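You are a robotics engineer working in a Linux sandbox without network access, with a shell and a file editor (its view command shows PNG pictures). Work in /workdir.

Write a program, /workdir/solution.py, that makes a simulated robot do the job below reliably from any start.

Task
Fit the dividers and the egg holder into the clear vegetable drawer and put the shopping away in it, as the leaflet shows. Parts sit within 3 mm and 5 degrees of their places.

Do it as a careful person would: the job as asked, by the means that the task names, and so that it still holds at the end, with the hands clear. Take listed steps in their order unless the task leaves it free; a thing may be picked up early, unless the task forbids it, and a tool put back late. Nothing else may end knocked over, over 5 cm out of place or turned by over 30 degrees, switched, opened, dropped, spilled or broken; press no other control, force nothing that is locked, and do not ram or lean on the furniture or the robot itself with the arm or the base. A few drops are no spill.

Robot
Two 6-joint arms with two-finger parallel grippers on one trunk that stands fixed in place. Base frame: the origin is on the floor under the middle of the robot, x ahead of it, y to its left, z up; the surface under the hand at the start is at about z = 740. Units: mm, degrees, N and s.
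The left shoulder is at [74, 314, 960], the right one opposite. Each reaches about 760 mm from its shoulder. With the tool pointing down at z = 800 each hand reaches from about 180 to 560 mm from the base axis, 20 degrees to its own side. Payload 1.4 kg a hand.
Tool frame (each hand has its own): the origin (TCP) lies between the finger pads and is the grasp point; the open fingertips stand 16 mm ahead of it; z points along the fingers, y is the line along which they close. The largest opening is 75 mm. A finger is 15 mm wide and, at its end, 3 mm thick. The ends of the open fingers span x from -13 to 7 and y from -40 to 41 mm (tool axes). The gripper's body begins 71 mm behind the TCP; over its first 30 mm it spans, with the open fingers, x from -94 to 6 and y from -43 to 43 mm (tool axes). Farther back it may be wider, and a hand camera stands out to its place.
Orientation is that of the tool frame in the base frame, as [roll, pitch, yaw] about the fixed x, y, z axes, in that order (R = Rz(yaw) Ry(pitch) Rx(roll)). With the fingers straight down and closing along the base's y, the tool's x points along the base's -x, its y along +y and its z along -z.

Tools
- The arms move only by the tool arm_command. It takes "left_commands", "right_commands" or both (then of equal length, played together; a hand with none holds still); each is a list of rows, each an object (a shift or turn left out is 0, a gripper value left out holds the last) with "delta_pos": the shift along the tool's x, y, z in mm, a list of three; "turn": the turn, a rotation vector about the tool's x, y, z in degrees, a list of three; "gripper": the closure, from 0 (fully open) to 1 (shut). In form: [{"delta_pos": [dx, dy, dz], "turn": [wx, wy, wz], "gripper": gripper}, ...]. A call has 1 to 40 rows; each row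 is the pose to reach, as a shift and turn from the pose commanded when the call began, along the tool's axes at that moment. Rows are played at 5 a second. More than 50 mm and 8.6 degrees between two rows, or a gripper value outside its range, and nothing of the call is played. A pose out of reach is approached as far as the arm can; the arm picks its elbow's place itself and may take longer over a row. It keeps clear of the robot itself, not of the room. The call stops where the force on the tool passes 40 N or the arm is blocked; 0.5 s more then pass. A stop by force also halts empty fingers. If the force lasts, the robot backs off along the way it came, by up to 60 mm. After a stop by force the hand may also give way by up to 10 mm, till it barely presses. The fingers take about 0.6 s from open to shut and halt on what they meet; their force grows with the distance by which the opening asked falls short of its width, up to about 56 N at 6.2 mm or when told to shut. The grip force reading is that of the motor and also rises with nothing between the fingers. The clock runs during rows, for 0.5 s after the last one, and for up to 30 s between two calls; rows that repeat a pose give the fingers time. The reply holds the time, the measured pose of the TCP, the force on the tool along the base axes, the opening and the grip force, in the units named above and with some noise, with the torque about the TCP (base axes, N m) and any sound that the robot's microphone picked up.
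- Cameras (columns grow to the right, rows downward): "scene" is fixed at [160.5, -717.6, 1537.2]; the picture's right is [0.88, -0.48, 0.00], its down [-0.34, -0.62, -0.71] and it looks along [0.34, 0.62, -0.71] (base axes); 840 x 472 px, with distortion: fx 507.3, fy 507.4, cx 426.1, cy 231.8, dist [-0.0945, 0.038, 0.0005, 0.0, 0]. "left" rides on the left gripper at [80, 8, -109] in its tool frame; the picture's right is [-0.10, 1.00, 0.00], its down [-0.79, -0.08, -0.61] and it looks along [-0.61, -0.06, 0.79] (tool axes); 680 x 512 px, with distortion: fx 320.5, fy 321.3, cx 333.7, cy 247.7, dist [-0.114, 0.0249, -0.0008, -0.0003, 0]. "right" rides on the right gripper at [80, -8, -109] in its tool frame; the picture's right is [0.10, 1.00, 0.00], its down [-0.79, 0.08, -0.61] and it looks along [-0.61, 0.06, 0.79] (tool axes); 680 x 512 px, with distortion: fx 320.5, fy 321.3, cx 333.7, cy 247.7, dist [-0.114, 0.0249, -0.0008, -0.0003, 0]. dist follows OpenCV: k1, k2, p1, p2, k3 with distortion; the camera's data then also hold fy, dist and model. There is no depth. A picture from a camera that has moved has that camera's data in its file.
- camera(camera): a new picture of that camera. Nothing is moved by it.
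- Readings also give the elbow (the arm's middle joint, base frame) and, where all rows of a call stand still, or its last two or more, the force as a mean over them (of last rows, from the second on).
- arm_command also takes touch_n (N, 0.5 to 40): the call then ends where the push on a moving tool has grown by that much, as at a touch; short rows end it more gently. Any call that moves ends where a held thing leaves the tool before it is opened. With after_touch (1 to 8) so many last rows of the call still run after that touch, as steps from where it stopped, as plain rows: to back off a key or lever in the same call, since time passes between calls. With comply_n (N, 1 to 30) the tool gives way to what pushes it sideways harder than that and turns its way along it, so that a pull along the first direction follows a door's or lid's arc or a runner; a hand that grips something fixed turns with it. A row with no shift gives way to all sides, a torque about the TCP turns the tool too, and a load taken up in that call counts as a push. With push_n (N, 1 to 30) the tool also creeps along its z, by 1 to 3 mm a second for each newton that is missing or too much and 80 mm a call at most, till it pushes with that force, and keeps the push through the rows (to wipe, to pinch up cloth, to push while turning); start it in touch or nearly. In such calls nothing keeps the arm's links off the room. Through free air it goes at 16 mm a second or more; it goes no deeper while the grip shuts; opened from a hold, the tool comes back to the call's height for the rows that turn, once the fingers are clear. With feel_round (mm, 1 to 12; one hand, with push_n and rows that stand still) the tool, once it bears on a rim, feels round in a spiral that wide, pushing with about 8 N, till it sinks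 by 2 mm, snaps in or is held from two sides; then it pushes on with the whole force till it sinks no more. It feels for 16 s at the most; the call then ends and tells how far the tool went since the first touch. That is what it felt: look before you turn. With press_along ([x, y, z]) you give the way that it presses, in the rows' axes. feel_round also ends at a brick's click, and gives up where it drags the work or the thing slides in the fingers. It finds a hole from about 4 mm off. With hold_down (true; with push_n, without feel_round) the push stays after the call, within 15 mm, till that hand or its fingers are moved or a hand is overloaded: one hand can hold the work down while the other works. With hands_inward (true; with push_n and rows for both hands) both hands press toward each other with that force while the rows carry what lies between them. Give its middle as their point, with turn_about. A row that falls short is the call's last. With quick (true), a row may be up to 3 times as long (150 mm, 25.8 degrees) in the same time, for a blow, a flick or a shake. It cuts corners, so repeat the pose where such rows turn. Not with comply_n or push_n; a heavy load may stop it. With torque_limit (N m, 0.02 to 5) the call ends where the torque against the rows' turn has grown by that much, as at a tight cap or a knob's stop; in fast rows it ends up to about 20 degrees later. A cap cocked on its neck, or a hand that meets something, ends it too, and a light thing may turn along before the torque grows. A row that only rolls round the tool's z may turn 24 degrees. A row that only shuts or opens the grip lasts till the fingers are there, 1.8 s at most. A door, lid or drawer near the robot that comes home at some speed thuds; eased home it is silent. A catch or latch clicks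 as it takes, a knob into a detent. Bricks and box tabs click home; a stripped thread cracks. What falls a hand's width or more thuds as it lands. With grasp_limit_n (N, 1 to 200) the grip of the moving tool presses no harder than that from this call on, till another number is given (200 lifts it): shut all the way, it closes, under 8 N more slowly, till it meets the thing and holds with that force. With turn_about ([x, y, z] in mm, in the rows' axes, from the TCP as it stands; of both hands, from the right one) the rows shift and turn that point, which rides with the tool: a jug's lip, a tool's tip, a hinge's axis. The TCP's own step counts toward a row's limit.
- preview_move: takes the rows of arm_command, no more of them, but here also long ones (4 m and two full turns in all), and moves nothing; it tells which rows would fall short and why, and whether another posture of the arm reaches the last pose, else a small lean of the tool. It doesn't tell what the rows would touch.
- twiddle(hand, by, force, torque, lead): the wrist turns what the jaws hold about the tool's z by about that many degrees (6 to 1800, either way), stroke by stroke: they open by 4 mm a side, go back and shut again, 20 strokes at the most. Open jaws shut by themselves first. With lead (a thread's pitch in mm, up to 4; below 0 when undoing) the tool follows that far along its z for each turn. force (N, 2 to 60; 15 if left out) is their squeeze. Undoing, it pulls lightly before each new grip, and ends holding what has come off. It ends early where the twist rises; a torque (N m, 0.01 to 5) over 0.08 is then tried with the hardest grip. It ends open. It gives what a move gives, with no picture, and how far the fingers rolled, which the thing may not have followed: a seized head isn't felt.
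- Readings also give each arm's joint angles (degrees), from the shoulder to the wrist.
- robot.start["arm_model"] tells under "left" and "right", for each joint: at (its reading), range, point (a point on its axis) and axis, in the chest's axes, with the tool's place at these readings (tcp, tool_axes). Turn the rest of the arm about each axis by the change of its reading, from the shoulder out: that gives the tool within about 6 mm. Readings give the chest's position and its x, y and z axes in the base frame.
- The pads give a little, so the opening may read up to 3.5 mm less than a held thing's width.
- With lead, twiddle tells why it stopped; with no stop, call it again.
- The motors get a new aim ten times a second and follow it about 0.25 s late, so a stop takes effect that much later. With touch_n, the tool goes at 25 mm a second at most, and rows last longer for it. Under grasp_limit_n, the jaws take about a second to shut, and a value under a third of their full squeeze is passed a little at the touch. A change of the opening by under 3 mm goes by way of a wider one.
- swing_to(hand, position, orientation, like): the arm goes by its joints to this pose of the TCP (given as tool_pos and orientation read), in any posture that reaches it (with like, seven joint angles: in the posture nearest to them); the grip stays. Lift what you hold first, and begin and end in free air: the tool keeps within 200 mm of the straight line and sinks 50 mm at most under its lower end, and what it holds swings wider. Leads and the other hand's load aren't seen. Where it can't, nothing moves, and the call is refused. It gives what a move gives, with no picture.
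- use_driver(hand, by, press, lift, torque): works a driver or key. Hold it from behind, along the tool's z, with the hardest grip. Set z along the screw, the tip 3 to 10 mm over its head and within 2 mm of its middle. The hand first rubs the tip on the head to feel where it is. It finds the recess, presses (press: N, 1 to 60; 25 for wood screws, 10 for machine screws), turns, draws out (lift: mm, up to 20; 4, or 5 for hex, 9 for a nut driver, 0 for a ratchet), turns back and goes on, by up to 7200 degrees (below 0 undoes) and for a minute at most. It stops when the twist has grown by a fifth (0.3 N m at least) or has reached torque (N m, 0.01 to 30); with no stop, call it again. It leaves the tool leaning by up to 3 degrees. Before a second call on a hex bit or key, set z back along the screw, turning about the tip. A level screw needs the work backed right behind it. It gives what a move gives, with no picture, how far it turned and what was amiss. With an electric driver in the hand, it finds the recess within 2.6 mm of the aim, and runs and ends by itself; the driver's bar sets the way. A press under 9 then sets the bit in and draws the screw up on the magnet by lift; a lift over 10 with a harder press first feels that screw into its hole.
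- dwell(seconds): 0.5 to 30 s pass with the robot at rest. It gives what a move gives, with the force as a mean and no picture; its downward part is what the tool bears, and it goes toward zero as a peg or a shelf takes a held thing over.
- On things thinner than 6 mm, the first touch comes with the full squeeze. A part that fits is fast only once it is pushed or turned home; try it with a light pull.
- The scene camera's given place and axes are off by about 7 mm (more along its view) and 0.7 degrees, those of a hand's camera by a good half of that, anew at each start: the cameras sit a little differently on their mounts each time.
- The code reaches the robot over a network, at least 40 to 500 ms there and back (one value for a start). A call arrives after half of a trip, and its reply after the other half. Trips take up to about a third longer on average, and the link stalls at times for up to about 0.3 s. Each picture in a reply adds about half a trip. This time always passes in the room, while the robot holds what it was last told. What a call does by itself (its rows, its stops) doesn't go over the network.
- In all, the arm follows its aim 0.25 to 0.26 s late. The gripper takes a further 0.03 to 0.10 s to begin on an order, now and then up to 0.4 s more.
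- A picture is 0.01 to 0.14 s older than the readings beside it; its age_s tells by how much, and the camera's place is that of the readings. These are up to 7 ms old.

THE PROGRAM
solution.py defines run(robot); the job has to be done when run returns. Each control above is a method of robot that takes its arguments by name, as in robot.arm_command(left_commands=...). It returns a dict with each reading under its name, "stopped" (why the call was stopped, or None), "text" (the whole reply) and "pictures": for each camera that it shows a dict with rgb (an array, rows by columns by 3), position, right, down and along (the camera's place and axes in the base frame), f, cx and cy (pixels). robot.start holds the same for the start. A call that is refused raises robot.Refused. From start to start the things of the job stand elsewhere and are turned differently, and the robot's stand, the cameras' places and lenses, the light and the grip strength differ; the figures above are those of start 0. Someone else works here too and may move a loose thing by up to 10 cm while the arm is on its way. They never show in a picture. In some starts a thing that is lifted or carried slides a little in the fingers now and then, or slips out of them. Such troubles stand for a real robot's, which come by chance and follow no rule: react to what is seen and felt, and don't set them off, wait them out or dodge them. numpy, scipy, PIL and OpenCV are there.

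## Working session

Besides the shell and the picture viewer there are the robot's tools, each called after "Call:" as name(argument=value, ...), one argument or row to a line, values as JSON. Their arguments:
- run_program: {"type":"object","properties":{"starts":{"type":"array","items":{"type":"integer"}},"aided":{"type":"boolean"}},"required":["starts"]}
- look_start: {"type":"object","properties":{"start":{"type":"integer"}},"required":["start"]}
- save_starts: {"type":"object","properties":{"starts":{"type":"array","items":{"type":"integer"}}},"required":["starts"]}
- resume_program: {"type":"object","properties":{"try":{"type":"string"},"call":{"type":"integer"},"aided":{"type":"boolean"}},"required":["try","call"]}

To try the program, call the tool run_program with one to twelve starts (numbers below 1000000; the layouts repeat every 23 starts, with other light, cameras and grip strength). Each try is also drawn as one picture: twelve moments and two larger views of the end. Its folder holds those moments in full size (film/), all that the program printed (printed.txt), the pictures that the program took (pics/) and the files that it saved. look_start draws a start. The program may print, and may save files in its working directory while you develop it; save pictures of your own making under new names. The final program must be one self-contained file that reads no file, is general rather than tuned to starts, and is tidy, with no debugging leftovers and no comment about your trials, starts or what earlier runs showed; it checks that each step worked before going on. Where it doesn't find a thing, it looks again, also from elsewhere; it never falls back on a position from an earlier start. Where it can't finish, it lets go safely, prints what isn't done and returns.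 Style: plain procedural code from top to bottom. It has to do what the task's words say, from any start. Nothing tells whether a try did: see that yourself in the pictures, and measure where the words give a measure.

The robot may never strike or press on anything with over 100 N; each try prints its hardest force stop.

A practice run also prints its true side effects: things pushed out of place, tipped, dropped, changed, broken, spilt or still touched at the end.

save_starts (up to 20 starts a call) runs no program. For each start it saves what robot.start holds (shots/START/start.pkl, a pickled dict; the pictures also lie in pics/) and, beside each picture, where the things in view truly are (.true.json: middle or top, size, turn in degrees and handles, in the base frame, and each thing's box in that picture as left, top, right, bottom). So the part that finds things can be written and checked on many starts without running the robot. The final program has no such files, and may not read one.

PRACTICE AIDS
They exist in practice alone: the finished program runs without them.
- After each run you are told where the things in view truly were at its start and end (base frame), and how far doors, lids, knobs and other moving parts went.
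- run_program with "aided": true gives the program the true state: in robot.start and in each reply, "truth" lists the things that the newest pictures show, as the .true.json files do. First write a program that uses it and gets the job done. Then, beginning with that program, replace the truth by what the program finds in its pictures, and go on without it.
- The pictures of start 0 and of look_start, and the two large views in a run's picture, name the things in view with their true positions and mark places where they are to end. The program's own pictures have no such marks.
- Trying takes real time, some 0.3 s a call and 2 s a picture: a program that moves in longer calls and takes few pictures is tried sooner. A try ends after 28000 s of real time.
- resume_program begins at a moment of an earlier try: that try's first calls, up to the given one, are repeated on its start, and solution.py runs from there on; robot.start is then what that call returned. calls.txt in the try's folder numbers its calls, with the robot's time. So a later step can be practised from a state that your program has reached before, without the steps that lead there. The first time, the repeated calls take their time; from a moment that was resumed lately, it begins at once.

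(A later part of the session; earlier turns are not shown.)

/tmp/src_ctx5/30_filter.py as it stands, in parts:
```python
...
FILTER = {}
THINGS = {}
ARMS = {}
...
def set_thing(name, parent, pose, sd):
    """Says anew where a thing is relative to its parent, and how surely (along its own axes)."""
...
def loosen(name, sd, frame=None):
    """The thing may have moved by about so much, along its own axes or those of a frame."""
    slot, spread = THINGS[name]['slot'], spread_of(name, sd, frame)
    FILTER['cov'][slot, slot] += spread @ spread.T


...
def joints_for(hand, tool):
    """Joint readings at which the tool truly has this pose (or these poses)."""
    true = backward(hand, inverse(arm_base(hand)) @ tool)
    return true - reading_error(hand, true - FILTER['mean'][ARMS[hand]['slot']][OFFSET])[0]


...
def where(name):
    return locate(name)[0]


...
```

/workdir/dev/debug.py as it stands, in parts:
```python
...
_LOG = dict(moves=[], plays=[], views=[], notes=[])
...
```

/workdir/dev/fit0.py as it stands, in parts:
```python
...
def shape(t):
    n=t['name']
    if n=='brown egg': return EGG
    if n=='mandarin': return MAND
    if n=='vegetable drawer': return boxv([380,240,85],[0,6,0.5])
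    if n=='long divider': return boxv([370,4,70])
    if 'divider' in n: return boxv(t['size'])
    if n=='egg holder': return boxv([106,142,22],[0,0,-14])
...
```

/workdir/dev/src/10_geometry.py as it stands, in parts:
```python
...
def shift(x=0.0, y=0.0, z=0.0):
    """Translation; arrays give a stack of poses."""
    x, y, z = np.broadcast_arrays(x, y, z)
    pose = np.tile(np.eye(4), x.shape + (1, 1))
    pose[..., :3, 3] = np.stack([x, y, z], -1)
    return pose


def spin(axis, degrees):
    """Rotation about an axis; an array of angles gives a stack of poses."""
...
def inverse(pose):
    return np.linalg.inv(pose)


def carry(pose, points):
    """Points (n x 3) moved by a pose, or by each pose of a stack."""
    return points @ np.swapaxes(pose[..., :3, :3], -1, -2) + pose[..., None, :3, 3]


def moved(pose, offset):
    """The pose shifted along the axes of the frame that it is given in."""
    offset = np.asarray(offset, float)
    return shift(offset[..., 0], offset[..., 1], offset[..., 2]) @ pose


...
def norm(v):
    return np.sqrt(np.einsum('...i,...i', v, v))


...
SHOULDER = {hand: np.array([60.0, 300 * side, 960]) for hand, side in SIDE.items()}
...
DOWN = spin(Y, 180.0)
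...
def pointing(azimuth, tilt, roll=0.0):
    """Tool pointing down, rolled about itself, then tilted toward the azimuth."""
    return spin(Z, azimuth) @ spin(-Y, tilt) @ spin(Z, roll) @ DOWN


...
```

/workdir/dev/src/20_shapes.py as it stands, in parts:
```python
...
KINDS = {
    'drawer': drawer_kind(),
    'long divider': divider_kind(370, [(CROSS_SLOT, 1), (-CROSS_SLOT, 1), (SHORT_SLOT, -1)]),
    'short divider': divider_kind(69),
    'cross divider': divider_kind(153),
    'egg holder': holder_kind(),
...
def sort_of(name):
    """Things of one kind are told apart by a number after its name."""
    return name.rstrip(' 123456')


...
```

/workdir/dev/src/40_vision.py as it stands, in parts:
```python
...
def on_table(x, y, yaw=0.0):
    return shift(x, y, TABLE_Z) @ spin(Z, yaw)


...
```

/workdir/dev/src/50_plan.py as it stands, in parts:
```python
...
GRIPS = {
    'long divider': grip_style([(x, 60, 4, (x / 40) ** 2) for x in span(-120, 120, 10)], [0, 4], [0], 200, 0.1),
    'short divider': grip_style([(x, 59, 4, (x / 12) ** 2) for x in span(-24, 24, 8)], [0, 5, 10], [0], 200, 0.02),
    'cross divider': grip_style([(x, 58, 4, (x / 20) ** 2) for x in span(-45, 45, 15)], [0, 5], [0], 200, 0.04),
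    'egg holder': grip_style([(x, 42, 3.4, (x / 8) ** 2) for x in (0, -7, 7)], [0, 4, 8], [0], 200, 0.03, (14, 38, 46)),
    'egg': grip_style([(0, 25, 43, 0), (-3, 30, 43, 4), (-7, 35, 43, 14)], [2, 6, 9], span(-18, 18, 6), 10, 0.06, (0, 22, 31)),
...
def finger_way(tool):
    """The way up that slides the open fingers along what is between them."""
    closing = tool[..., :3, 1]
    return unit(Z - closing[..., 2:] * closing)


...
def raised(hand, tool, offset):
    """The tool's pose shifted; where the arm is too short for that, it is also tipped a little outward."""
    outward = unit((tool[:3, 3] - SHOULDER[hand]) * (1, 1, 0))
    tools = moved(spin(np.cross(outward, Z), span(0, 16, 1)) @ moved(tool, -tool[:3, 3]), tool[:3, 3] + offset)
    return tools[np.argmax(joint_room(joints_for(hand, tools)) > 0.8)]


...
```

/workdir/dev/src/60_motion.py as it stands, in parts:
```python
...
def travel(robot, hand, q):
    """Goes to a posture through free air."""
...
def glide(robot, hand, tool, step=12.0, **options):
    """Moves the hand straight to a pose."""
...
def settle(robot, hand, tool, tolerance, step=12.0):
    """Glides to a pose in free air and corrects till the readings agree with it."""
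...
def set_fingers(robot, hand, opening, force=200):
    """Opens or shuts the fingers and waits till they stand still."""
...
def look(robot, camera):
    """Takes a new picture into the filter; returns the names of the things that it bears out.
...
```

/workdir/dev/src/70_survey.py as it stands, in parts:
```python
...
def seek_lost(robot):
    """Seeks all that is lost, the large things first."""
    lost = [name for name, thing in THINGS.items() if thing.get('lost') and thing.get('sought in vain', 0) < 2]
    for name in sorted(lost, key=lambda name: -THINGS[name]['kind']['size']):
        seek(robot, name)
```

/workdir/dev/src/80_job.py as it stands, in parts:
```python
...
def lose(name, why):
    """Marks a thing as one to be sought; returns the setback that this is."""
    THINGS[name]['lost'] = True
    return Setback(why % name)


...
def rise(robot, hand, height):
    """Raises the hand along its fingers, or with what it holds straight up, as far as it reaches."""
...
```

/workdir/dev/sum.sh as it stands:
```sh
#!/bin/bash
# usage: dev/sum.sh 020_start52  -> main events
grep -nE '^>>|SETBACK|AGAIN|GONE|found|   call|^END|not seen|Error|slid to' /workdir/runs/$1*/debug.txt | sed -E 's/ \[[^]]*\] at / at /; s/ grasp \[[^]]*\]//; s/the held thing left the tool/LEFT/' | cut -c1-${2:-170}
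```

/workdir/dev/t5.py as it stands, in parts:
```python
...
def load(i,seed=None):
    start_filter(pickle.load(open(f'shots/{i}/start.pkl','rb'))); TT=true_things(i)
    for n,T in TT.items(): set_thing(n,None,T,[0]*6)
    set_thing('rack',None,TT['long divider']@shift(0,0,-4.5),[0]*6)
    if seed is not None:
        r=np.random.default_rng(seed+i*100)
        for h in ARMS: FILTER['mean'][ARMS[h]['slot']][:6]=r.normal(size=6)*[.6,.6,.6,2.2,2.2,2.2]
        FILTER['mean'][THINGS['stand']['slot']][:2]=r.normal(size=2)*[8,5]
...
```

View /workdir/view/a.png

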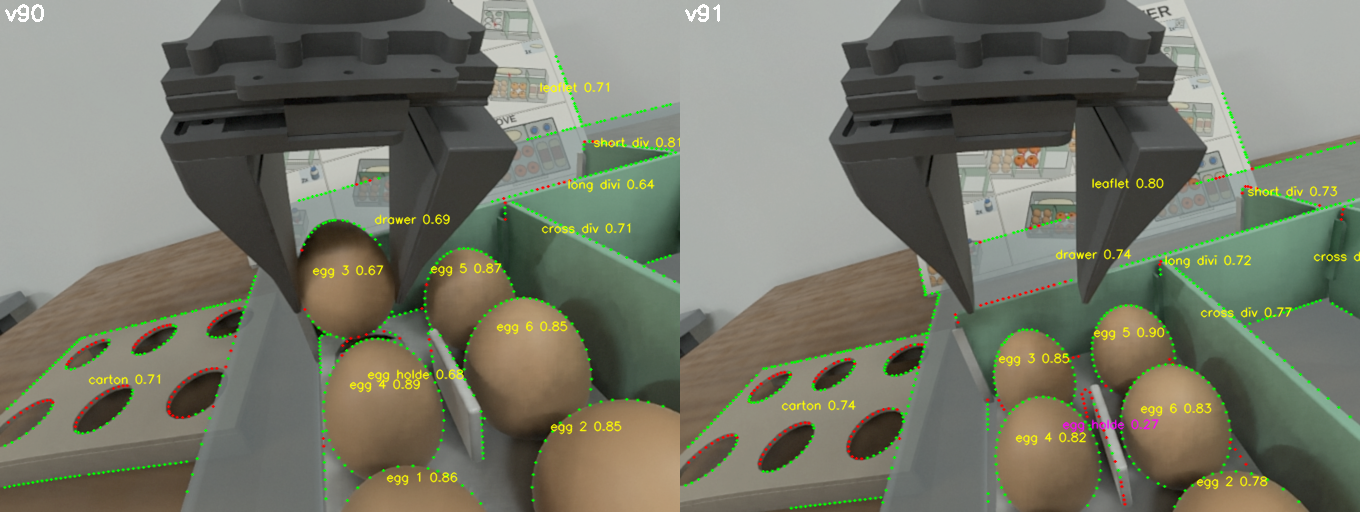

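```bash
cd /workdir; cat > dev/slips.py <<'EOF'
import pickle,glob,sys,numpy as np
for d in sorted(glob.glob('/workdir/runs/%s*/log.pkl'%sys.argv[1])):
    L=pickle.load(open(d,'rb'))
    for i,p in enumerate(L['plays']):
        if p['reply']['stopped']:
            h=p['hand']; pos=np.array(p['reply'][h+'_tool_pos'])
            before=[v for v in L['views'] if v['play']<=i][-1]; after=[v for v in L['views'] if v['play']>i][:3]
            gp=np.array(L['plays'][i-1]['reply'][h+'_tool_pos'])
            held=after[0]['state']['things'] if after else {}
            lost=[n for n,t in held.items() if t.get('lost')]
            odd=[(x['name'],x['centre'],x['tilt']) for v in after[-1:] for x in v['truth'] or [] if np.hypot(*(np.array(x['centre'][:2])-pos[:2]))<60]
            print(d.split('/')[3],'call',i+1,p['reply']['stopped'][:60][14:],'rise %.0f'%(pos[2]-gp[2]),lost,pos.round(),odd)
EOF
python3 dev/slips.py 020; python3 dev/slips.py 016 | head -20; sed -n '239,292p' runs/020_start48/debug.txt | cut -c1-170 | grep -v "^  v"
```

```text
020_start46 call 152  8 (left hand): the held thing left the tool;  rise 60 ['egg 4'] [703. 364. 829.] [('brown egg', [706.0, 356.0, 768.0], 0)]
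020_start47 call 224  9 (left hand): the held thing left the tool;  rise 65 ['egg 3'] [659. 247. 831.] [('brown egg', [662.0, 251.0, 768.0], 0)]
020_start48 call 256  9 (left hand): the held thing left the tool;  rise 86 ['egg 1'] [553. 171. 866.] [('brown egg', [548.0, 174.0, 778.0], 26)]
020_start52 call 313  11 (right hand): the held thing left the tool rise 8 ['mandarin 2'] [ 710. -564.  795.] [('mandarin', [743.0, -571.0, 760.0], 0)]
020_start56 call 429  15 (right hand): the held thing left the tool rise 91 ['radish 1'] [499.  67. 904.] [('brown egg', [480.0, 31.0, 782.0], 6)]
020_start59 call 313  5 (right hand): the held thing left the tool; rise 6 ['mandarin 4'] [ 588. -529.  779.] [('mandarin', [610.0, -534.0, 760.0], 0)]
020_start66 call 329  5 (right hand): the held thing left the tool; rise 8 ['mandarin 3'] [ 759. -452.  780.] [('mandarin', [790.0, -462.0, 760.0], 0)]
020_start66 call 391  8 (right hand): the held thing left the tool; rise 70 ['bottle 1'] [ 653. -374.  894.] []
016_start0 call 259  2 (right hand): the held thing left the tool; rise -1 [] [ 662. -185.  768.] [('mandarin', [697.0, -173.0, 760.0], 0)]
016_start0 call 318  4 (right hand): the held thing left the tool; rise 9 ['mandarin 3'] [ 686. -148.  872.] [('mandarin', [714.0, -152.0, 760.0], 0)]
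016_start0 call 341  4 (right hand): the held thing left the tool; rise 24 ['mandarin 3'] [ 701. -167.  792.] [('mandarin', [713.0, -150.0, 760.0], 0)]
016_start0 call 459  9 (right hand): the held thing left the tool; rise 92 [] [ 464. -555.  897.] []
016_start3 call 420  6 (right hand): the held thing left the tool; rise 40 [] [ 674. -505.  858.] []
>> egg 1 to egg holder left cost 5.5 [1.9 1.6 0. ] at [546. 171.] grasp [-2.58  1.39 33.74] tilt 8 call 260 view 98
  strays {'carton': np.float64(0.75), 'egg 1': np.float64(0.4)}
  strays {'egg 1': np.float64(0.55)}
   at grasp, miss [-0.74  1.09  0.71 -0.08 -0.01 -0.19] opening 67.0
   gripped 52.2 miss [-0.54 -1.22  0.12  0.14 -0.29 -0.17]
SETBACK the fingers did not close on the egg 1
  strays {'carton': np.float64(0.2), 'egg 2': np.float64(0.12)}
egg 1 0.29(561,300,87) 0.00(490,18,177) 0.00(500,69,-2) 0.47(555,169,87) 0.09(480,300,0)
  found egg 1 [550.47 169.18 750.08] was [553.81 175.99 765.  ]
>> egg 1 to egg holder left cost 4.3 [1.7 1.2 0. ] at [550. 169.] grasp [ 3.69  2.13 33.18] tilt 15 call 273 view 102
SETBACK the egg 1 is not where it was
  strays {'drawer': np.float64(0.56)}
egg 1 0.36(561,300,87) 0.54(498,10,-2) 0.44(501,70,-2) 0.51(555,169,87) 0.00(481,75,-2)
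  strays {'drawer': np.float64(0.45), 'egg holder': np.float64(0.42), 'egg 3': np.float64(0.2), 'egg 5': np.float64(0.18)}
  strays {'long divider': np.float64(0.85), 'egg 1': np.float64(0.52)}
  found egg 1 [549.62 168.14 750.79] was [550.43 169.19 765.  ]
>> egg 1 to egg holder left cost 3.6 [1.7 0.5 0. ] at [550. 168.] grasp [ 4.    1.46 33.18] tilt 15 call 282 view 106
   at grasp, miss [ 0.41 -0.18 -0.44  0.03  0.05  0.1 ] opening 67.0
   gripped 41.8 miss [ 1.88 -0.31 -0.47  0.04  0.1  -0.28]
   slid [ 0.78  0.03  3.15 -0.47  0.5   0.08] doubt [0.91 0.59 0.73 0.99 2.08 0.57] cost 0.8 ['left'] True
   stage 22 off [-6.98 -9.9  14.55 -6.97 -9.56 15.12] doubt [1.09 0.63 0.88 1.03 2.23 0.57] False
AGAIN the egg 1 does not go down
  strays {'carton': np.float64(0.51)}
   slid [-1.79  0.1  -1.17  0.05 -4.01 -0.05] doubt [0.9  0.56 0.83 1.07 2.43 0.6 ] cost 0.9 ['left'] True
   stage 22 off [ 6.11  4.84 19.45  6.13  4.66 18.33] doubt [0.84 0.53 0.82 1.04 2.4  0.6 ] True
AGAIN the egg 1 does not go down
   slid [-0.19  0.03 -1.57 -0.13  1.24  0.02] doubt [0.87 0.52 0.92 1.12 2.66 0.63] cost 0.8 ['left'] True
  strays {'egg holder': np.float64(0.06)}
   stage 22 off [-18.74 -10.37   5.32 -18.7   -9.25   6.84] doubt [1.09 0.64 1.1  1.16 2.78 0.71] False
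SETBACK the egg 1 does not go down
  strays {'egg 1': np.float64(0.49)}
   slid [ 1.06  0.05 -5.52 -0.52  9.86  0.18] doubt [1.02 0.61 1.32 1.68 4.31 0.69] cost 2.8 ['left'] True
AGAIN there is no room to put the egg 1 down
```

```bash
cd /workdir; python3 dev/replay.py 020_start48 97,99,103,109,110,112 3 nomask | cut -c1-200
```

```text
  strays {'egg holder': np.float64(0.69)}
  v97 l: lefs=0.93/0.1/85 leat=0.86/0.8/26 drar=0.70/3.7/98 lonr=0.68/4.0/59 carn=0.82/4.0/218 eggr=0.73/2.0/131 cro2=0.80/0.3/34 shor=0.76/2.0/13 egg2=0.82/0.5/23 egg3=0.89/1.4/36 egg4=0.57/1.3/21 eg
  strays {'egg 1': np.float64(0.55)}
  v99 l: leat=0.94/1.7/19 drar=0.83/2.2/77 lonr=0.87/1.1/13 carn=0.76/1.6/222 rad1=0.59/0.8/19 eggr=0.60/2.3/35 egg1=0.59/1.9/40 egg2=0.74/1.2/31 egg4=0.65/0.9/27
  v103 l: leat=0.70/1.6/52 drar=0.75/2.8/175 lonr=0.84/0.6/19 carn=0.80/2.1/187 eggr=0.92/0.7/18 cro2=0.69/0.4/18 ric2=0.70/0.3/12 !egg1=0.37/1.1/39
  v109 l: leat=0.79/3.6/28 drar=0.75/2.7/206 lonr=0.91/0.8/30 eggr=0.70/1.7/76 cro1=0.95/0.1/18 !cro2=0.24/0.3/18 man4=0.84/0.3/10 !egg1=0.35/1.5/28
  strays {'carton': np.float64(0.51)}
  v110 l: leat=0.85/2.1/81 drar=0.77/3.1/229 lonr=0.81/0.5/49 carn=0.84/0.6/42 !rad1=0.12/0.1/9 eggr=0.68/1.6/121 cro1=0.94/0.8/18 shor=0.81/0.1/13 man4=0.81/0.2/18 egg1=0.57/2.6/34 egg3=0.87/1.9/20
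  v112 l: leat=0.81/2.6/79 drar=0.84/2.6/209 lonr=0.73/0.5/51 carn=0.86/0.4/42 eggr=0.66/0.7/127 cro1=0.95/0.3/19 shor=0.79/0.3/12 man3=0.47/0.4/9 man4=0.87/0.1/18 egg1=0.61/1.1/33 egg3=0.88/1.8/21
```

View /workdir/view/a.png

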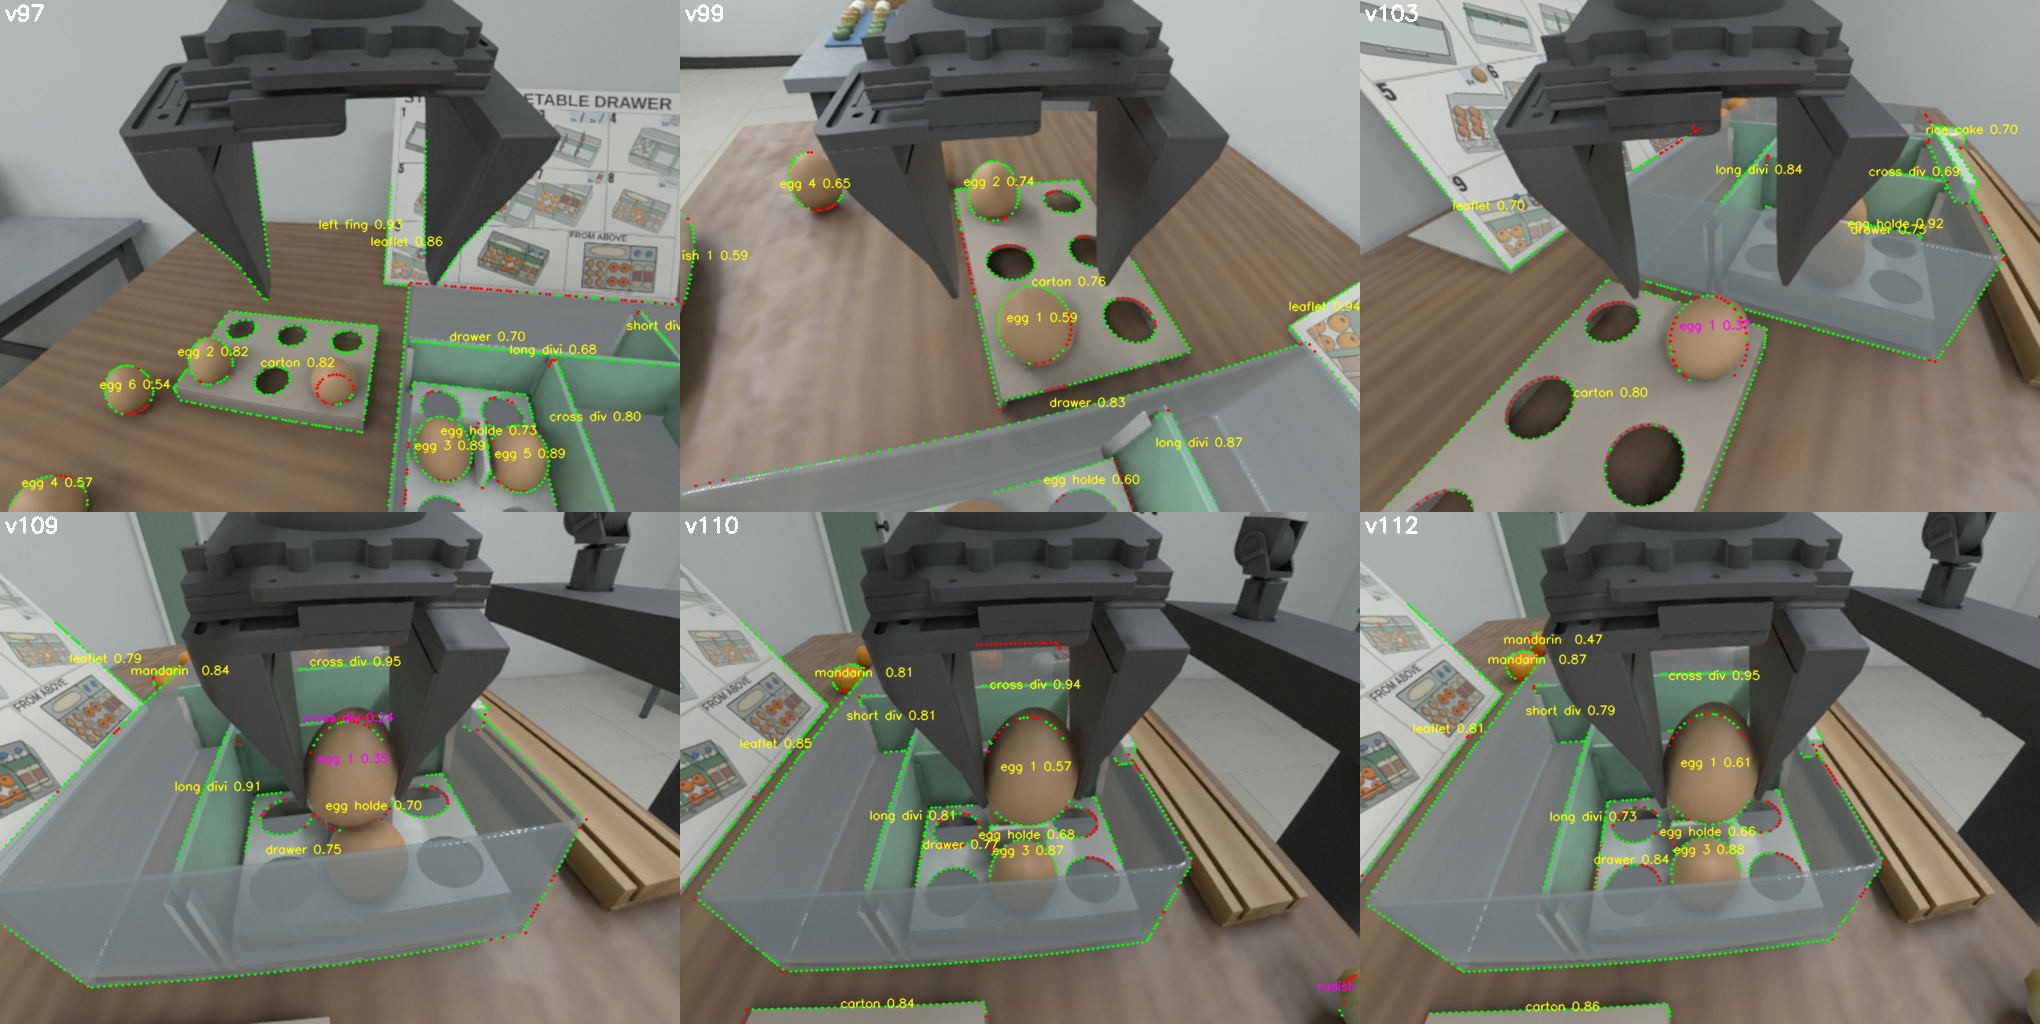

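```bash
cd /workdir; dev/sum.sh 020_start66 150| sed -n '12,40p' | uniq -f1 ; dev/sum.sh 020_start68 150| sed -n '12,45p' | uniq -f1; python3 dev/replay.py 020_start48 16,17,40,41 2 nomask | cut -c1-100
```

```text
207:>> egg 4 to egg holder left cost 8.3 at [469. 343.] tilt 23 call 249 view 88
219:>> mandarin 4 to drawer right cost 3.3 at [ 674. -603.] tilt 50 call 265 view 93
235:>> mandarin 1 to drawer right cost 3.4 at [ 555. -638.] tilt 36 call 285 view 99
247:>> mandarin 2 to drawer right cost 5.1 at [ 540. -421.] tilt 7 call 301 view 104
259:>> mandarin 3 to None right cost 13.4 at [ 785. -452.] tilt 62 call 320 view 109 PINCH [-32.79  22.28  59.92   0.    24.61   6.74  18.19] off pad 
264:   call 329 t 959.0 stopped in row 5 (right hand): LEFT; the commanded pose is now the measured one []
265:SETBACK the right arm stopped: stopped in row 5 (right hand): LEFT; the commanded pose is now the measured one
271:  found mandarin 3 [ 795.3  -457.24  740.09] was [ 776.07 -448.25  765.  ]
272:SETBACK no way to take it was found
292:>> rice cake 2 to drawer right cost 2.9 at [ 377. -593.] tilt 10 call 334 view 113
226:>> mandarin 2 to drawer right cost 3.0 at [ 702. -272.] tilt 50 call 239 view 96
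243:>> mandarin 3 to drawer right cost 6.1 at [ 581. -266.] tilt 50 call 258 view 102
254:AGAIN out of reach for the right arm
266:>> mandarin 1 to drawer right cost 6.7 at [ 470. -392.] tilt 50 call 279 view 111
281:>> mandarin 4 to None right cost 5.5 at [ 792. -271.] tilt 61 call 298 view 117 PINCH [-11.71  15.89  59.74   0.    27.     4.8   14.41] off pad -
286:   slid to [ 630.51 -277.88  739.67] opening 48.2
292:  found mandarin 4 [ 631.63 -276.08  739.85] was [ 630.51 -277.88  765.  ]
293:>> mandarin 4 to stopover right cost 1.3 at [ 632. -276.] tilt 25 call 316 view 121
306:>> mandarin 4 to stopover right cost 1.1 at [ 459. -420.] tilt 0 call 332 view 126
318:>> mandarin 4 to stopover right cost 0.8 at [ 498. -419.] tilt 0 call 347 view 131
330:>> mandarin 4 to stopover right cost 1.0 at [ 459. -419.] tilt 0 call 365 view 136
342:>> mandarin 4 to stopover right cost 0.7 at [ 499. -419.] tilt 0 call 381 view 141
354:>> mandarin 4 to stopover right cost 1.0 at [ 459. -419.] tilt 0 call 397 view 146
366:>> mandarin 4 to stopover right cost 0.7 at [ 499. -419.] tilt 0 call 412 view 151
378:>> rice cake 2 to drawer right cost 3.1 at [ 454. -316.] tilt 15 call 428 view 156
387:AGAIN the rice cake 2 does not go down
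395:>> rice cake 1 to drawer right cost 10.4 at [ 355. -447.] tilt 10 call 449 view 163
408:>> radish 1 to drawer left cost 14.6 at [305. 346.] tilt 19 call 462 view 168
424:>> bottle 2 to drawer right cost 4.1 at [ 622. -520.] tilt 40 call 479 view 174
436:>> bottle 1 to drawer right cost 4.4 at [ 470. -508.] tilt 40 call 497 view 179
460:END {'mandarin 4': np.False_} {'long divider': [42.1, -1.3, 3.5, 90.1, 0.2], 'short divider': [79.8, -52.1, 3.5, 1.5, 0.3], 'cross divider 1': [-3
  v16 l: leat=0.85/1.4/39 drar=0.69/1.7/43 carn=0.74/2.5/83 egg2=0.69/0.7/17 egg5=0.62/1.3/47
  v17 l: leat=0.74/1.3/27 drar=0.71/1.6/55 carn=0.71/0.7/83 egg5=0.47/0.9/46
  v40 l: leat=0.85/1.1/39 drar=0.75/1.5/49 carn=0.73/1.5/96 egg2=0.73/0.6/28 egg5=0.66/1.5/47
  v41 l: leat=0.82/1.5/33 drar=0.47/0.6/79 carn=0.67/1.0/104 egg2=0.73/0.4/19 egg5=0.52/0.5/48
```

View /workdir/view/a.png

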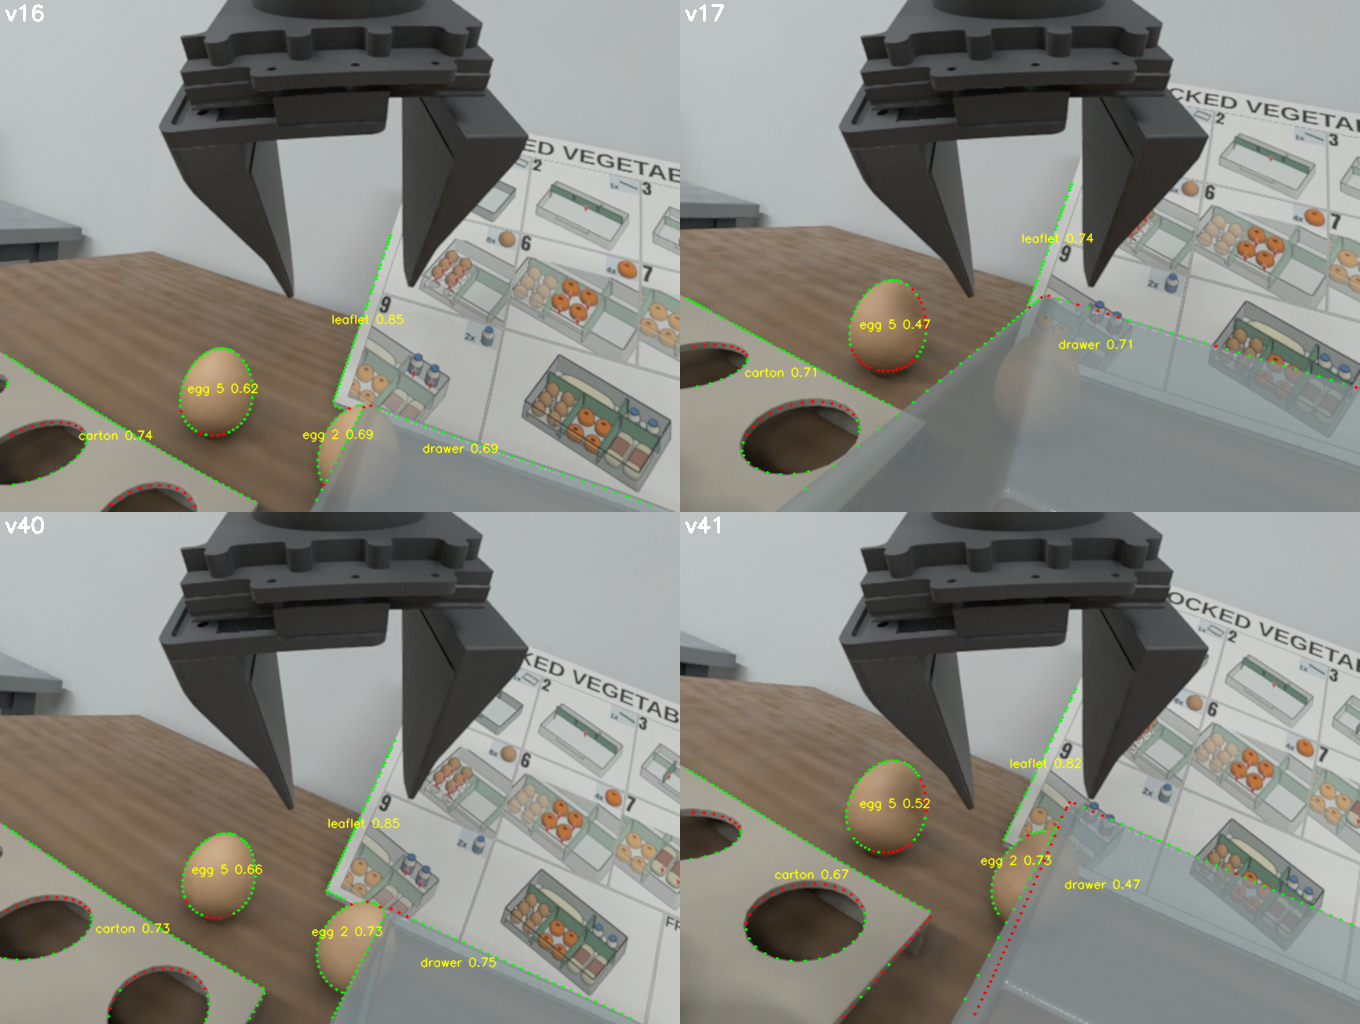

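```bash
cd /workdir; sed -n '259,265p' runs/020_start66/debug.txt | cut -c1-230; sed -n '248,266p' runs/020_start52/debug.txt | grep -v "^  v" | cut -c1-230; grep -A6 "mandarin 4 to None" runs/020_start59/debug.txt runs/020_start68/debug.txt -h| grep -v "^  v"| cut -c1-230; sed -n 60,171p dev/src/10_geometry.py; sed -n 235,289p dev/src/20_shapes.py
```

```text
>> mandarin 3 to None right cost 13.4 [7.5] at [ 785. -452.] grasp [-13.46   1.93  38.44] tilt 62 call 320 view 109 PINCH [-32.79  22.28  59.92   0.    24.61   6.74  18.19] off pad 2.2
  v109 r: 
  v110 r: 
   at grasp, miss [ 0.81 -0.1  -0.06 -0.12  0.26 -0.07] opening 62.2
   gripped 48.5 miss [ 1.64 -0.4   1.05 -0.27 -0.16  0.15]
   call 329 t 959.0 stopped in row 5 (right hand): the held thing left the tool; the commanded pose is now the measured one []
SETBACK the right arm stopped: stopped in row 5 (right hand): the held thing left the tool; the commanded pose is now the measured one
>> mandarin 2 to None right cost 8.0 [3.7] at [ 764. -544.] grasp [-10.48   4.85  38.96] tilt 62 call 303 view 103 PINCH [ -0.84 -20.7   60.03   0.    26.55   6.22  15.77] off pad -0.2
   at grasp, miss [3.51 0.4  0.88 0.19 0.11 0.11] opening 61.7
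   gripped 47.2 miss [ 1.43 -0.35  1.36 -0.07 -0.14 -0.19]
   call 313 t 761.9 stopped in row 11 (right hand): the held thing left the tool; the commanded pose is now the measured one []
SETBACK the right arm stopped: stopped in row 11 (right hand): the held thing left the tool; the commanded pose is now the measured one
mandarin 2 0.72(740,-575,0) 0.47(760,-575,0) 0.21(720,-565,0) 0.16(740,-555,0) 0.13(700,-570,0)
  found mandarin 2 [ 741.99 -572.59  739.94] was [ 720.84 -567.96  765.  ]
>> mandarin 2 to None right cost 3.8 [2.2] at [ 742. -573.] grasp [-9.23  3.69 37.53] tilt 60 call 319 view 107 PINCH [-12.86  -8.33  59.72   0.    27.     4.24  13.85] off pad -2.1
   at grasp, miss [2.76 1.65 1.14 0.07 0.43 0.11] opening 61.6
   gripped 49.9 miss [ 2.59  1.32  1.46 -0.18  0.16 -0.09]
   slid to [ 595.74 -632.8   740.24] opening 49.9
>> mandarin 4 to None right cost 8.0 [3.3] at [ 748. -536.] grasp [-11.04   2.91  38.81] tilt 62 call 303 view 114 PINCH [-38.8   21.48  60.2    0.    26.99   5.84  15.36] off pad -0.6
   at grasp, miss [ 2.22 -1.   -0.77  0.04  0.4  -0.11] opening 62.4
   gripped 49.5 miss [ 1.6   0.97  0.92  0.14 -0.03 -0.02]
   call 313 t 776.9 stopped in row 5 (right hand): the held thing left the tool; the commanded pose is now the measured one []
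SETBACK the right arm stopped: stopped in row 5 (right hand): the held thing left the tool; the commanded pose is now the measured one
--
>> mandarin 4 to None right cost 5.5 [2.5] at [ 792. -271.] grasp [-10.46  -1.02  37.97] tilt 61 call 298 view 117 PINCH [-11.71  15.89  59.74   0.    27.     4.8   14.41] off pad -1.6
   at grasp, miss [-1.16  0.29 -0.11 -0.2  -0.1   0.  ] opening 62.6
   gripped 48.2 miss [ 1.98 -1.13  1.86  0.37 -0.33  0.16]
   slid to [ 630.51 -277.88  739.67] opening 48.2
def to_six(pose):
    turn = Rotation.from_matrix(pose[..., :3, :3]).as_rotvec(degrees=True)
    return np.concatenate([pose[..., :3, 3], turn], -1)


def adjoint(pose):
    """Maps a small shift and turn along the pose's own axes to a twist about the base origin."""
    axes = pose[:3, :3]
    turn = np.radians(axes)
    return np.block([[axes, cross_matrix(pose[:3, 3]) @ turn], [np.zeros((3, 3)), turn]])


def norm(v):
    return np.sqrt(np.einsum('...i,...i', v, v))


def unit(v):
    return v / (norm(v)[..., None] + 1e-12)


def heading(pose):
    return np.degrees(np.arctan2(pose[..., 1, 0], pose[..., 0, 0]))


def slant(pose):
    """Angle between the pose's z axis and the vertical."""
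    return np.degrees(np.arccos(np.clip(pose[..., 2, 2], -1, 1)))


def grid(*axes):
    """Every combination of the values, as one flat array for each axis."""
    return [a.ravel().astype(float) for a in np.meshgrid(*axes, indexing='ij')]


def span(low, high, step):
    return np.linspace(low, high, int(np.ceil(abs(high - low) / step)) + 1)


# ---------------------------------------------------------------- the arms

SIDE = {'left': 1, 'right': -1}
OTHER = {'left': 'right', 'right': 'left'}
JOINT_LOW = np.array([-148, -88, 2, -88, 2, -118.0])
JOINT_HIGH = np.array([173, 118, 175, 88, 178, 118.0])
SHOULDER = {hand: np.array([60.0, 300 * side, 960]) for hand, side in SIDE.items()}
UPPER_ARM, FOREARM = 264.0, np.hypot(245, 60)
ELBOW_BEND = np.degrees(np.arctan2(60, 245))
DOWN = spin(Y, 180.0)
FLANGE = shift(-44, 0, -166.3) @ DOWN
FULL_OPEN = 75.0


def pointing(azimuth, tilt, roll=0.0):
    """Tool pointing down, rolled about itself, then tilted toward the azimuth."""
    return spin(Z, azimuth) @ spin(-Y, tilt) @ spin(Z, roll) @ DOWN


def arm_links(hand, q):
    """The frames of the six joints and of the tool, and each joint's axis in its own frame."""
    side = SIDE[hand]
    axes = [-side * Z, Y, Y, Y, side * X, side * Z]
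    offsets = [SHOULDER[hand], (20, 0, 0), (0, 0, UPPER_ARM), (245, 0, 60), (0, 0, -74), (0, 0, 0)]
    angles = q - np.array([0, 0, 90, 90, 90, 0])
    links = [np.eye(4)]
    for k in range(6):
        links.append(links[-1] @ shift(*offsets[k]) @ spin(axes[k], angles[..., k]))
    return links[1:] + [links[-1] @ FLANGE], axes


def forward(hand, q):
    return arm_links(hand, q)[0][-1]


def backward(hand, tool):
    """Joint angles, elbow up, for a tool pose or a stack of them; NaN where the arm is too short."""
    side = SIDE[hand]
    wrist = tool @ inverse(FLANGE)
    arm = wrist[..., :3, 3] - SHOULDER[hand]
    swing = np.degrees(np.arctan2(arm[..., 1], arm[..., 0]))
    turn = spin(Z, -swing) @ wrist
    pitch = np.arctan2(turn[..., 0, 2], turn[..., 2, 2])
    sideways = -np.arcsin(np.clip(turn[..., 1, 2], -1, 1))
    roll = np.arctan2(turn[..., 1, 0], turn[..., 1, 1])
    out = np.hypot(arm[..., 0], arm[..., 1]) - 20 + 74 * np.sin(pitch)
    up = arm[..., 2] + 74 * np.cos(pitch)
    cosine = (out ** 2 + up ** 2 - UPPER_ARM ** 2 - FOREARM ** 2) / (2 * UPPER_ARM * FOREARM)
    bend = np.arccos(np.where(abs(cosine) < 1, cosine, np.nan))
    lift = np.arctan2(out, up) - np.arctan2(FOREARM * np.sin(bend), UPPER_ARM + FOREARM * np.cos(bend))
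    lift, elbow, pitch = np.degrees(lift), np.degrees(bend) + ELBOW_BEND, np.degrees(pitch)
    return np.stack([-side * swing, lift, elbow, pitch - lift - elbow + 180,
                     90 + side * np.degrees(sideways), side * np.degrees(roll)], -1)


def joint_room(q):
    """Degrees left to the nearest joint limit or to the stretched elbow; negative out of reach."""
    room = np.minimum(q - JOINT_LOW, JOINT_HIGH - q).min(-1)
    return np.nan_to_num(np.minimum(room, (q[..., 2] - ELBOW_BEND - 6) / 2), nan=-99)


def gravity_torque(hand, q, load):
    """Rough torque (N m) that the arm's own weight and a load (kg) put on each joint."""
    links, axes = arm_links(hand, q)
    at = [link[..., :3, 3] for link in links]
    masses = [(1, 1.2, (at[1] + at[2]) / 2), (2, 1.0, (at[2] + at[3]) / 2), (3, 0.45, (at[3] + at[4]) / 2),
              (4, 0.4, at[4]), (5, 0.6, at[4] - 70 * links[5][..., :3, 2]), (5, load, at[6])]
    torque = []
    for k in range(6):
        lever = sum(mass * (centre - at[k]) for link, mass, centre in masses if link >= k)
        torque.append((np.cross(lever, -9.81e-3 * Z) * (links[k][..., :3, :3] @ axes[k])).sum(-1))
    return np.stack(torque, -1)


def finger_corners(z):
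    """The corners of a shut finger's cross-sections."""
    far, thick = (np.interp(z, FINGER[:, 0], FINGER[:, k]) for k in (1, 2))
    near, inner, outer = FINGER_NEAR + 0 * z, PAD + 0 * z, PAD + thick
    return np.array([(near, inner, z), (near, outer, z), (far, outer, z), (far, inner, z)]).transpose(2, 0, 1)


def fingers_kind():
    """The open fingers, whose outline tells where a hand's camera sits."""
    rings = finger_corners(span(-30, 16, 2)) + FULL_OPEN / 2 * Y
    one = np.vstack([skin_edges(rings, 'dark')[:4 * (len(rings) - 1)], edge_rows(rings[-1, :2].mean(0), X, Z, 'dark')])
    return dict(edges=np.vstack([one, one * np.r_[np.tile([1, -1, 1], 3), 1, 1, 1]]), size=FULL_OPEN / 2, rough=0.2)


KINDS['fingers'] = fingers_kind()


def finger_points():
    """Points along a finger's edges and on its back, close enough that no wall fits between them."""
    edges = finger_corners(np.r_[span(16, -30, 3.3), span(-32, -54, 2), -60, -68])
    points = [edges[:, 1], edges[:, 2], edges[::2, 0], edges[::2, 3]]
    for corners in finger_corners(np.r_[16, 10, 2, -8, -18, -28, -38, -46, -54, -68]):
        points.append(np.linspace(corners[1], corners[2], 7)[1:-1])
    return np.vstack(points)


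def body_balls():
    """The gripper's rail, motor and camera, as balls (tool x, y, z and radius)."""
    camera = carry(shift(88.5, 0, -120) @ spin(Y, -37.7), np.stack(grid([-7, 7], [-14, 0, 14], [-7, 7]), -1))
    parts = [(*grid(span(-86, -5, 17), span(-32, 32, 17), [-79]), 14), (*grid([-44], [0], [-105, -125, -145, -165]), 32),
             (*grid(span(-10, 74, 12), [0], [-123]), 9), (*camera.T, 7)]
    return np.vstack([np.stack(np.broadcast_arrays(*part), -1) for part in parts])


FINGER_POINTS, BODY_BALLS = finger_points(), body_balls()


def hand_balls(opening):
    """The whole hand at an opening, as balls in the tool frame."""
    finger = np.c_[FINGER_POINTS + opening / 2 * Y, np.zeros(len(FINGER_POINTS))]
    return np.vstack([finger, finger * (1, -1, 1, 1), BODY_BALLS])


def arm_balls(hand, q):
    """The arm's links as balls in the base frame; q may be a stack."""
    at = [link[..., :3, 3] for link in arm_links(hand, q)[0]]
    balls = []
    for start, end, radius, count in [(at[0] - 70 * Z, at[1], 50, 2), (at[1], at[2], 45, 7), (at[2], at[3], 48, 7),
                                      (at[3], at[4], 42, 3)]:
        for share in np.linspace(0, 1, count):
            centre = start + share * (end - start)
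            balls.append(np.concatenate([centre, np.full(centre.shape[:-1] + (1,), radius)], -1))
    return np.stack(balls, -2)
```

```bash
cd /workdir; cat dev/build.py; grep -n camera runs/020_start68/calls.txt | sed -n '120,123p'; head -3 runs/020_start68/calls.txt; python3 - <<'EOF'
import pickle
L=pickle.load(open('/workdir/runs/020_start68/log.pkl','rb'))
for k in (120,121,122): v=L['views'][k]; print(k,v['camera'],v['play'],v['state']['things']['mandarin 4'].get('lost'))
EOF
```

```text
import glob,sys,re
parts=[open(f).read().rstrip('\n')+'\n' for f in sorted(glob.glob('/workdir/dev/src/*.py'))]
src='\n\n'.join(parts)
if 'final' in sys.argv:
    src=src.replace(",\n                DEBUG=(edges, outward, at, normal, scale, offset, close[best], rate))",")")
    src=''.join(l for l in src.splitlines(True) if 'DEBUG' not in l)
else:
    src+='\n\n'+open('/workdir/dev/debug.py').read()
    for f in sys.argv[1:]: src+='\n\n'+open(f).read()
open('/workdir/solution.py','w').write(src); compile(src,'solution.py','exec'); print(len(src.splitlines()),'lines')
436:436 754.1 s camera
439:439 757.8 s camera
442:442 762.9 s camera
444:444 764.9 s camera
1 0.8 s swing_to
2 1.6 s swing_to
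3 4.9 s arm_command
120 right camera 316 True
121 right camera 318 False
122 right camera 319 False
```

```bash
cd /workdir; cat > dev/x_base.py <<'EOF'
def x_state(run,k):
    import glob
    L=_pickle.load(open(glob.glob('/workdir/runs/%s*/log.pkl'%run)[0],'rb')); s=L['views'][k]['state']
    THINGS.clear(); ARMS.clear()
    FILTER.update(table=Delaunay(s['table']) if s.get('table') is not None and s['table'].shape[1]==2 else None,mean=s['mean'].copy(),cov=s['cov'].astype(float))
    for h,a in s['arms'].items(): ARMS[h]=a
    for n,t in s['things'].items(): THINGS[n]=dict(t,kind=KINDS['fingers'] if 'fingers' in n else KINDS.get(sort_of(n)))
EOF
cat > dev/x_pinch.py <<'EOF'
def trial(robot,name,force,lean,z,short):
    hand='right'; GRIPS['mandarin']['force']=force
    p=where(name); set_thing(name,None,on_table(*p[:2,3]),[2,2,.5,0,0,0]); p=where(name)
    az=np.degrees(np.arctan2(*(p[:3,3]-SHOULDER[hand])[1::-1]))
    g=spin(Z,az)@shift(-short,0,z)@spin(X,lean)@spin(-Y,58.)@DOWN@shift(-6.5,0,-16)
    plan=dict(hand=hand,grasp=g,width=40,askew=60,opening=63)
    planned=p@g; way=finger_way(planned)
    settle(robot,hand,raised(hand,planned,45*way),4)
    set_fingers(robot,hand,63)
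    loosen(name,[8,8,0,0,0,0]); seen=look(robot,hand); look(robot,hand)
    if name not in seen: raise lose(name,'%s lost')
    p=on_table(*where(name)[:2,3]); tool=p@g
    settle(robot,hand,raised(hand,tool,15*way),2.2); glide(robot,hand,tool,6)
    n=len(_LOG['plays'])
    set_fingers(robot,hand,0,force)
    c=carry(inverse(spin(Z,az))@shift(*-p[:3,3])@where(hand),np.array([[6.5,0,16]]))[0]
    ws=[round(q['reply']['right_grip_width'],1) for q in _LOG['plays'][n:]]
    start=where(hand); r=norm((p[:3,3]-SHOULDER[hand])[:2]); d=-30*spin(Z,az)[:3,0]
    res='held'
    try:
        glide(robot,hand,moved(start,d+3*Z),6); ws.append(ARMS[hand]['opening'])
        if ARMS[hand]['opening']<30: res='EMPTY'
        else:
            glide(robot,hand,moved(start,(600-r)*spin(Z,az)[:3,0].clip(-1,1)*0.7),6); ws.append(ARMS[hand]['opening'])
    except Setback as e: res='SLIP '+str(e)[30:45]
    print('F',force,'lean',lean,'z',z,'short',short,'true short %.1f z %.1f'%(-c[0],c[2]),res,ws)
    set_thing(name,None,on_table(*(p[:2,3]+(where(hand)[:2,3]-start[:2,3])*(res=='held'))),[3,3,.5,0,0,0])
    set_fingers(robot,hand,66); rise(robot,hand,45)
def run(robot):
    x_state('020_start68',121); name='mandarin 4'
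    first=True
    for force,lean,z,short in TRIALS:
        try:
            if first: 
                p=where(name); az=np.degrees(np.arctan2(*(p[:3,3]-SHOULDER['right'])[1::-1]))
                travel(robot,'right',joints_for('right',moved(pointing(az,58.),p[:3,3]+90*Z))); first=False
            trial(robot,name,force,lean,z,short)
        except Setback as e:
            print('x',e); seek_lost(robot); first=True
TRIALS=[(f,l,z,s) for s in (0,5) for f in (2,6,15) for l,z in ((0,27),(0,21),(20,21),(20,27))]
EOF
python3 dev/build.py dev/x_base.py dev/x_pinch.py
```

```text
2239 lines
```

Call:
resume_program(
  try="020_start68",
  call=442,
  aided=true,
)

```text
start 68: the program ran to its end; ended at 1222 s after 301 calls; force stops 0; side effects: vd mandarin is still touched; picture: runs/021_start68/film.png
truly, at the start (base frame, mm): vegetable drawer middle [552.0, 8.0, 782.0], turned -83.0 degrees; long divider middle [347.0, -7.0, 780.0], turned -90.0 degrees; cross divider middle [305.0, 128.0, 780.0], turned -90.0 degrees; cross divider middle [305.0, -142.0, 780.0], turned -90.0 degrees; short divider middle [305.0, -7.0, 780.0], turned -90.0 degrees; egg holder middle [413.0, 314.0, 765.0], turned -3.0 degrees; brown egg middle [536.0, 275.0, 779.0], turned -91.0 degrees; brown egg middle [600.0, 493.0, 768.0], turned 36.0 degrees; brown egg middle [426.0, 455.0, 768.0], turned 137.0 degrees; brown egg middle [712.0, 266.0, 768.0], turned 53.0 degrees; brown egg middle [603.0, 340.0, 779.0], turned -91.0 degrees; brown egg middle [531.0, 488.0, 768.0], turned -179.0 degrees; mandarin middle [472.0, -393.0, 760.0], turned -15.0 degrees; mandarin middle [793.0, -273.0, 760.0], turned 46.0 degrees; mandarin middle [583.0, -268.0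, 760.0], turned -46.0 degrees; mandarin middle [704.0, -274.0, 760.0], turned -85.0 degrees
truly, at the end (base frame, mm): vegetable drawer middle [550.0, 8.0, 782.0], turned -83.0 degrees; long divider middle [598.0, 12.0, 779.0], turned -83.0 degrees; cross divider middle [510.0, 65.0, 779.0], turned 6.0 degrees; cross divider middle [524.0, -60.0, 779.0], turned -174.0 degrees; short divider middle [641.0, -34.0, 779.0], turned -172.0 degrees; egg holder middle [504.0, 130.0, 769.0], turned -83.0 degrees; brown egg middle [460.0, 97.0, 783.0], turned -173.0 degrees; brown egg middle [507.0, 103.0, 782.0], turned -60.0 degrees; brown egg middle [454.0, 150.0, 782.0], turned 166.0 degrees; brown egg middle [547.0, 162.0, 781.0], turned 82.0 degrees; brown egg middle [553.0, 108.0, 782.0], turned 141.0 degrees; mandarin middle [478.0, 26.0, 764.0], turned 153.0 degrees; mandarin middle [666.0, -256.0, 760.0], turned 44.0 degrees; mandarin middle [485.0, -36.0, 764.0], turned 61.0 degrees; mandarin middle [547.0, 26.0, 764.0], turned -39.0 degrees; small rice cake pack middle [448.0, -251.0, 758.0], turned 97.0 degrees
F 2 lean 0 z 27 short 0 true short -4.0 z 41.1 EMPTY [0.7, 0.7, 0.7]
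F 2 lean 0 z 21 short 0 true short -7.8 z 42.9 EMPTY [0.0, 0.0]
F 2 lean 20 z 21 short 0 true short -14.1 z 55.0 EMPTY [0.0, 0.0]
F 2 lean 20 z 27 short 0 true short -15.4 z 57.9 EMPTY [0.0, 0.0]
F 6 lean 0 z 27 short 0 true short -6.5 z 46.3 EMPTY [0.4, 0.4, 0.4]
F 6 lean 0 z 21 short 0 true short -14.2 z 53.1 EMPTY [0.0, 0.0]
F 6 lean 20 z 21 short 0 true short -13.1 z 52.8 EMPTY [0.0, 0.0]
F 6 lean 20 z 27 short 0 true short -8.1 z 47.4 EMPTY [0.0, 0.0]
F 15 lean 0 z 27 short 0 true short -10.1 z 39.4 EMPTY [0.7, 0.7, 0.7]
F 15 lean 0 z 21 short 0 true short -0.2 z 20.9 held [46.4, 46.4, 46.4, 46.4]
F 15 lean 20 z 21 short 0 true short 0.0 z 20.0 held [47.9, 47.9, 47.9, 47.9]
F 15 lean 20 z 27 short 0 true short -0.4 z 27.2 held [44.6, 44.3, 44.3, 44.3]
F 2 lean 0 z 27 short 5 true short 3.9 z 27.2 held [46.1, 46.1, 46.1, 45.7]
F 2 lean 0 z 21 short 5 true short 4.7 z 20.8 held [47.5, 47.5, 47.5, 47.5]
F 2 lean 20 z 21 short 5 true short 5.2 z 20.2 held [49.7, 49.7, 47.2, 47.2]
F 2 lean 20 z 27 short 5 true short 3.0 z 28.7 SLIP  in row 4 (righ [43.2, 43.2]
F 6 lean 0 z 27 short 5 true short 1.5 z 29.7 held [44.3, 44.6, 44.6, 44.6]
F 6 lean 0 z 21 short 5 true short 4.4 z 21.4 held [46.1, 47.2, 47.2, 47.2, 47.2]
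F 6 lean 20 z 21 short 5 true short 3.2 z 23.1 held [47.9, 47.9, 47.9, 47.9]
F 6 lean 20 z 27 short 5 true short 4.4 z 25.5 held [46.4, 46.4, 46.4, 46.4]
F 15 lean 0 z 27 short 5 true short 5.9 z 26.5 held [44.6, 44.6, 44.6, 44.6]
F 15 lean 0 z 21 short 5 true short 4.9 z 21.1 held [46.1, 46.1, 46.1, 46.1]
F 15 lean 20 z 21 short 5 true short 4.9 z 20.6 held [47.2, 47.2, 47.2, 47.2]
x the right arm stopped: stopped in row 1 (right hand): the held thing left the tool; the commanded pose is now the measured one
```

```bash
cd /workdir; grep camera runs/020_start52/calls.txt | sed -n '112p'; sed -i "s/x_state('020_start68',121); name='mandarin 4'/x_state('020_start52',111); name='mandarin 2'/; s/(600-r)/(670-r)/; s/^TRIALS=.*/TRIALS=[(f,l,z,s) for s in (6,10,14) for f in (3,8) for l,z in ((0,31),(0,26),(0,21),(20,21),(30,20))]/" dev/x_pinch.py; python3 dev/build.py dev/x_base.py dev/x_pinch.py
```

```text
455 817.7 s camera
2239 lines
```

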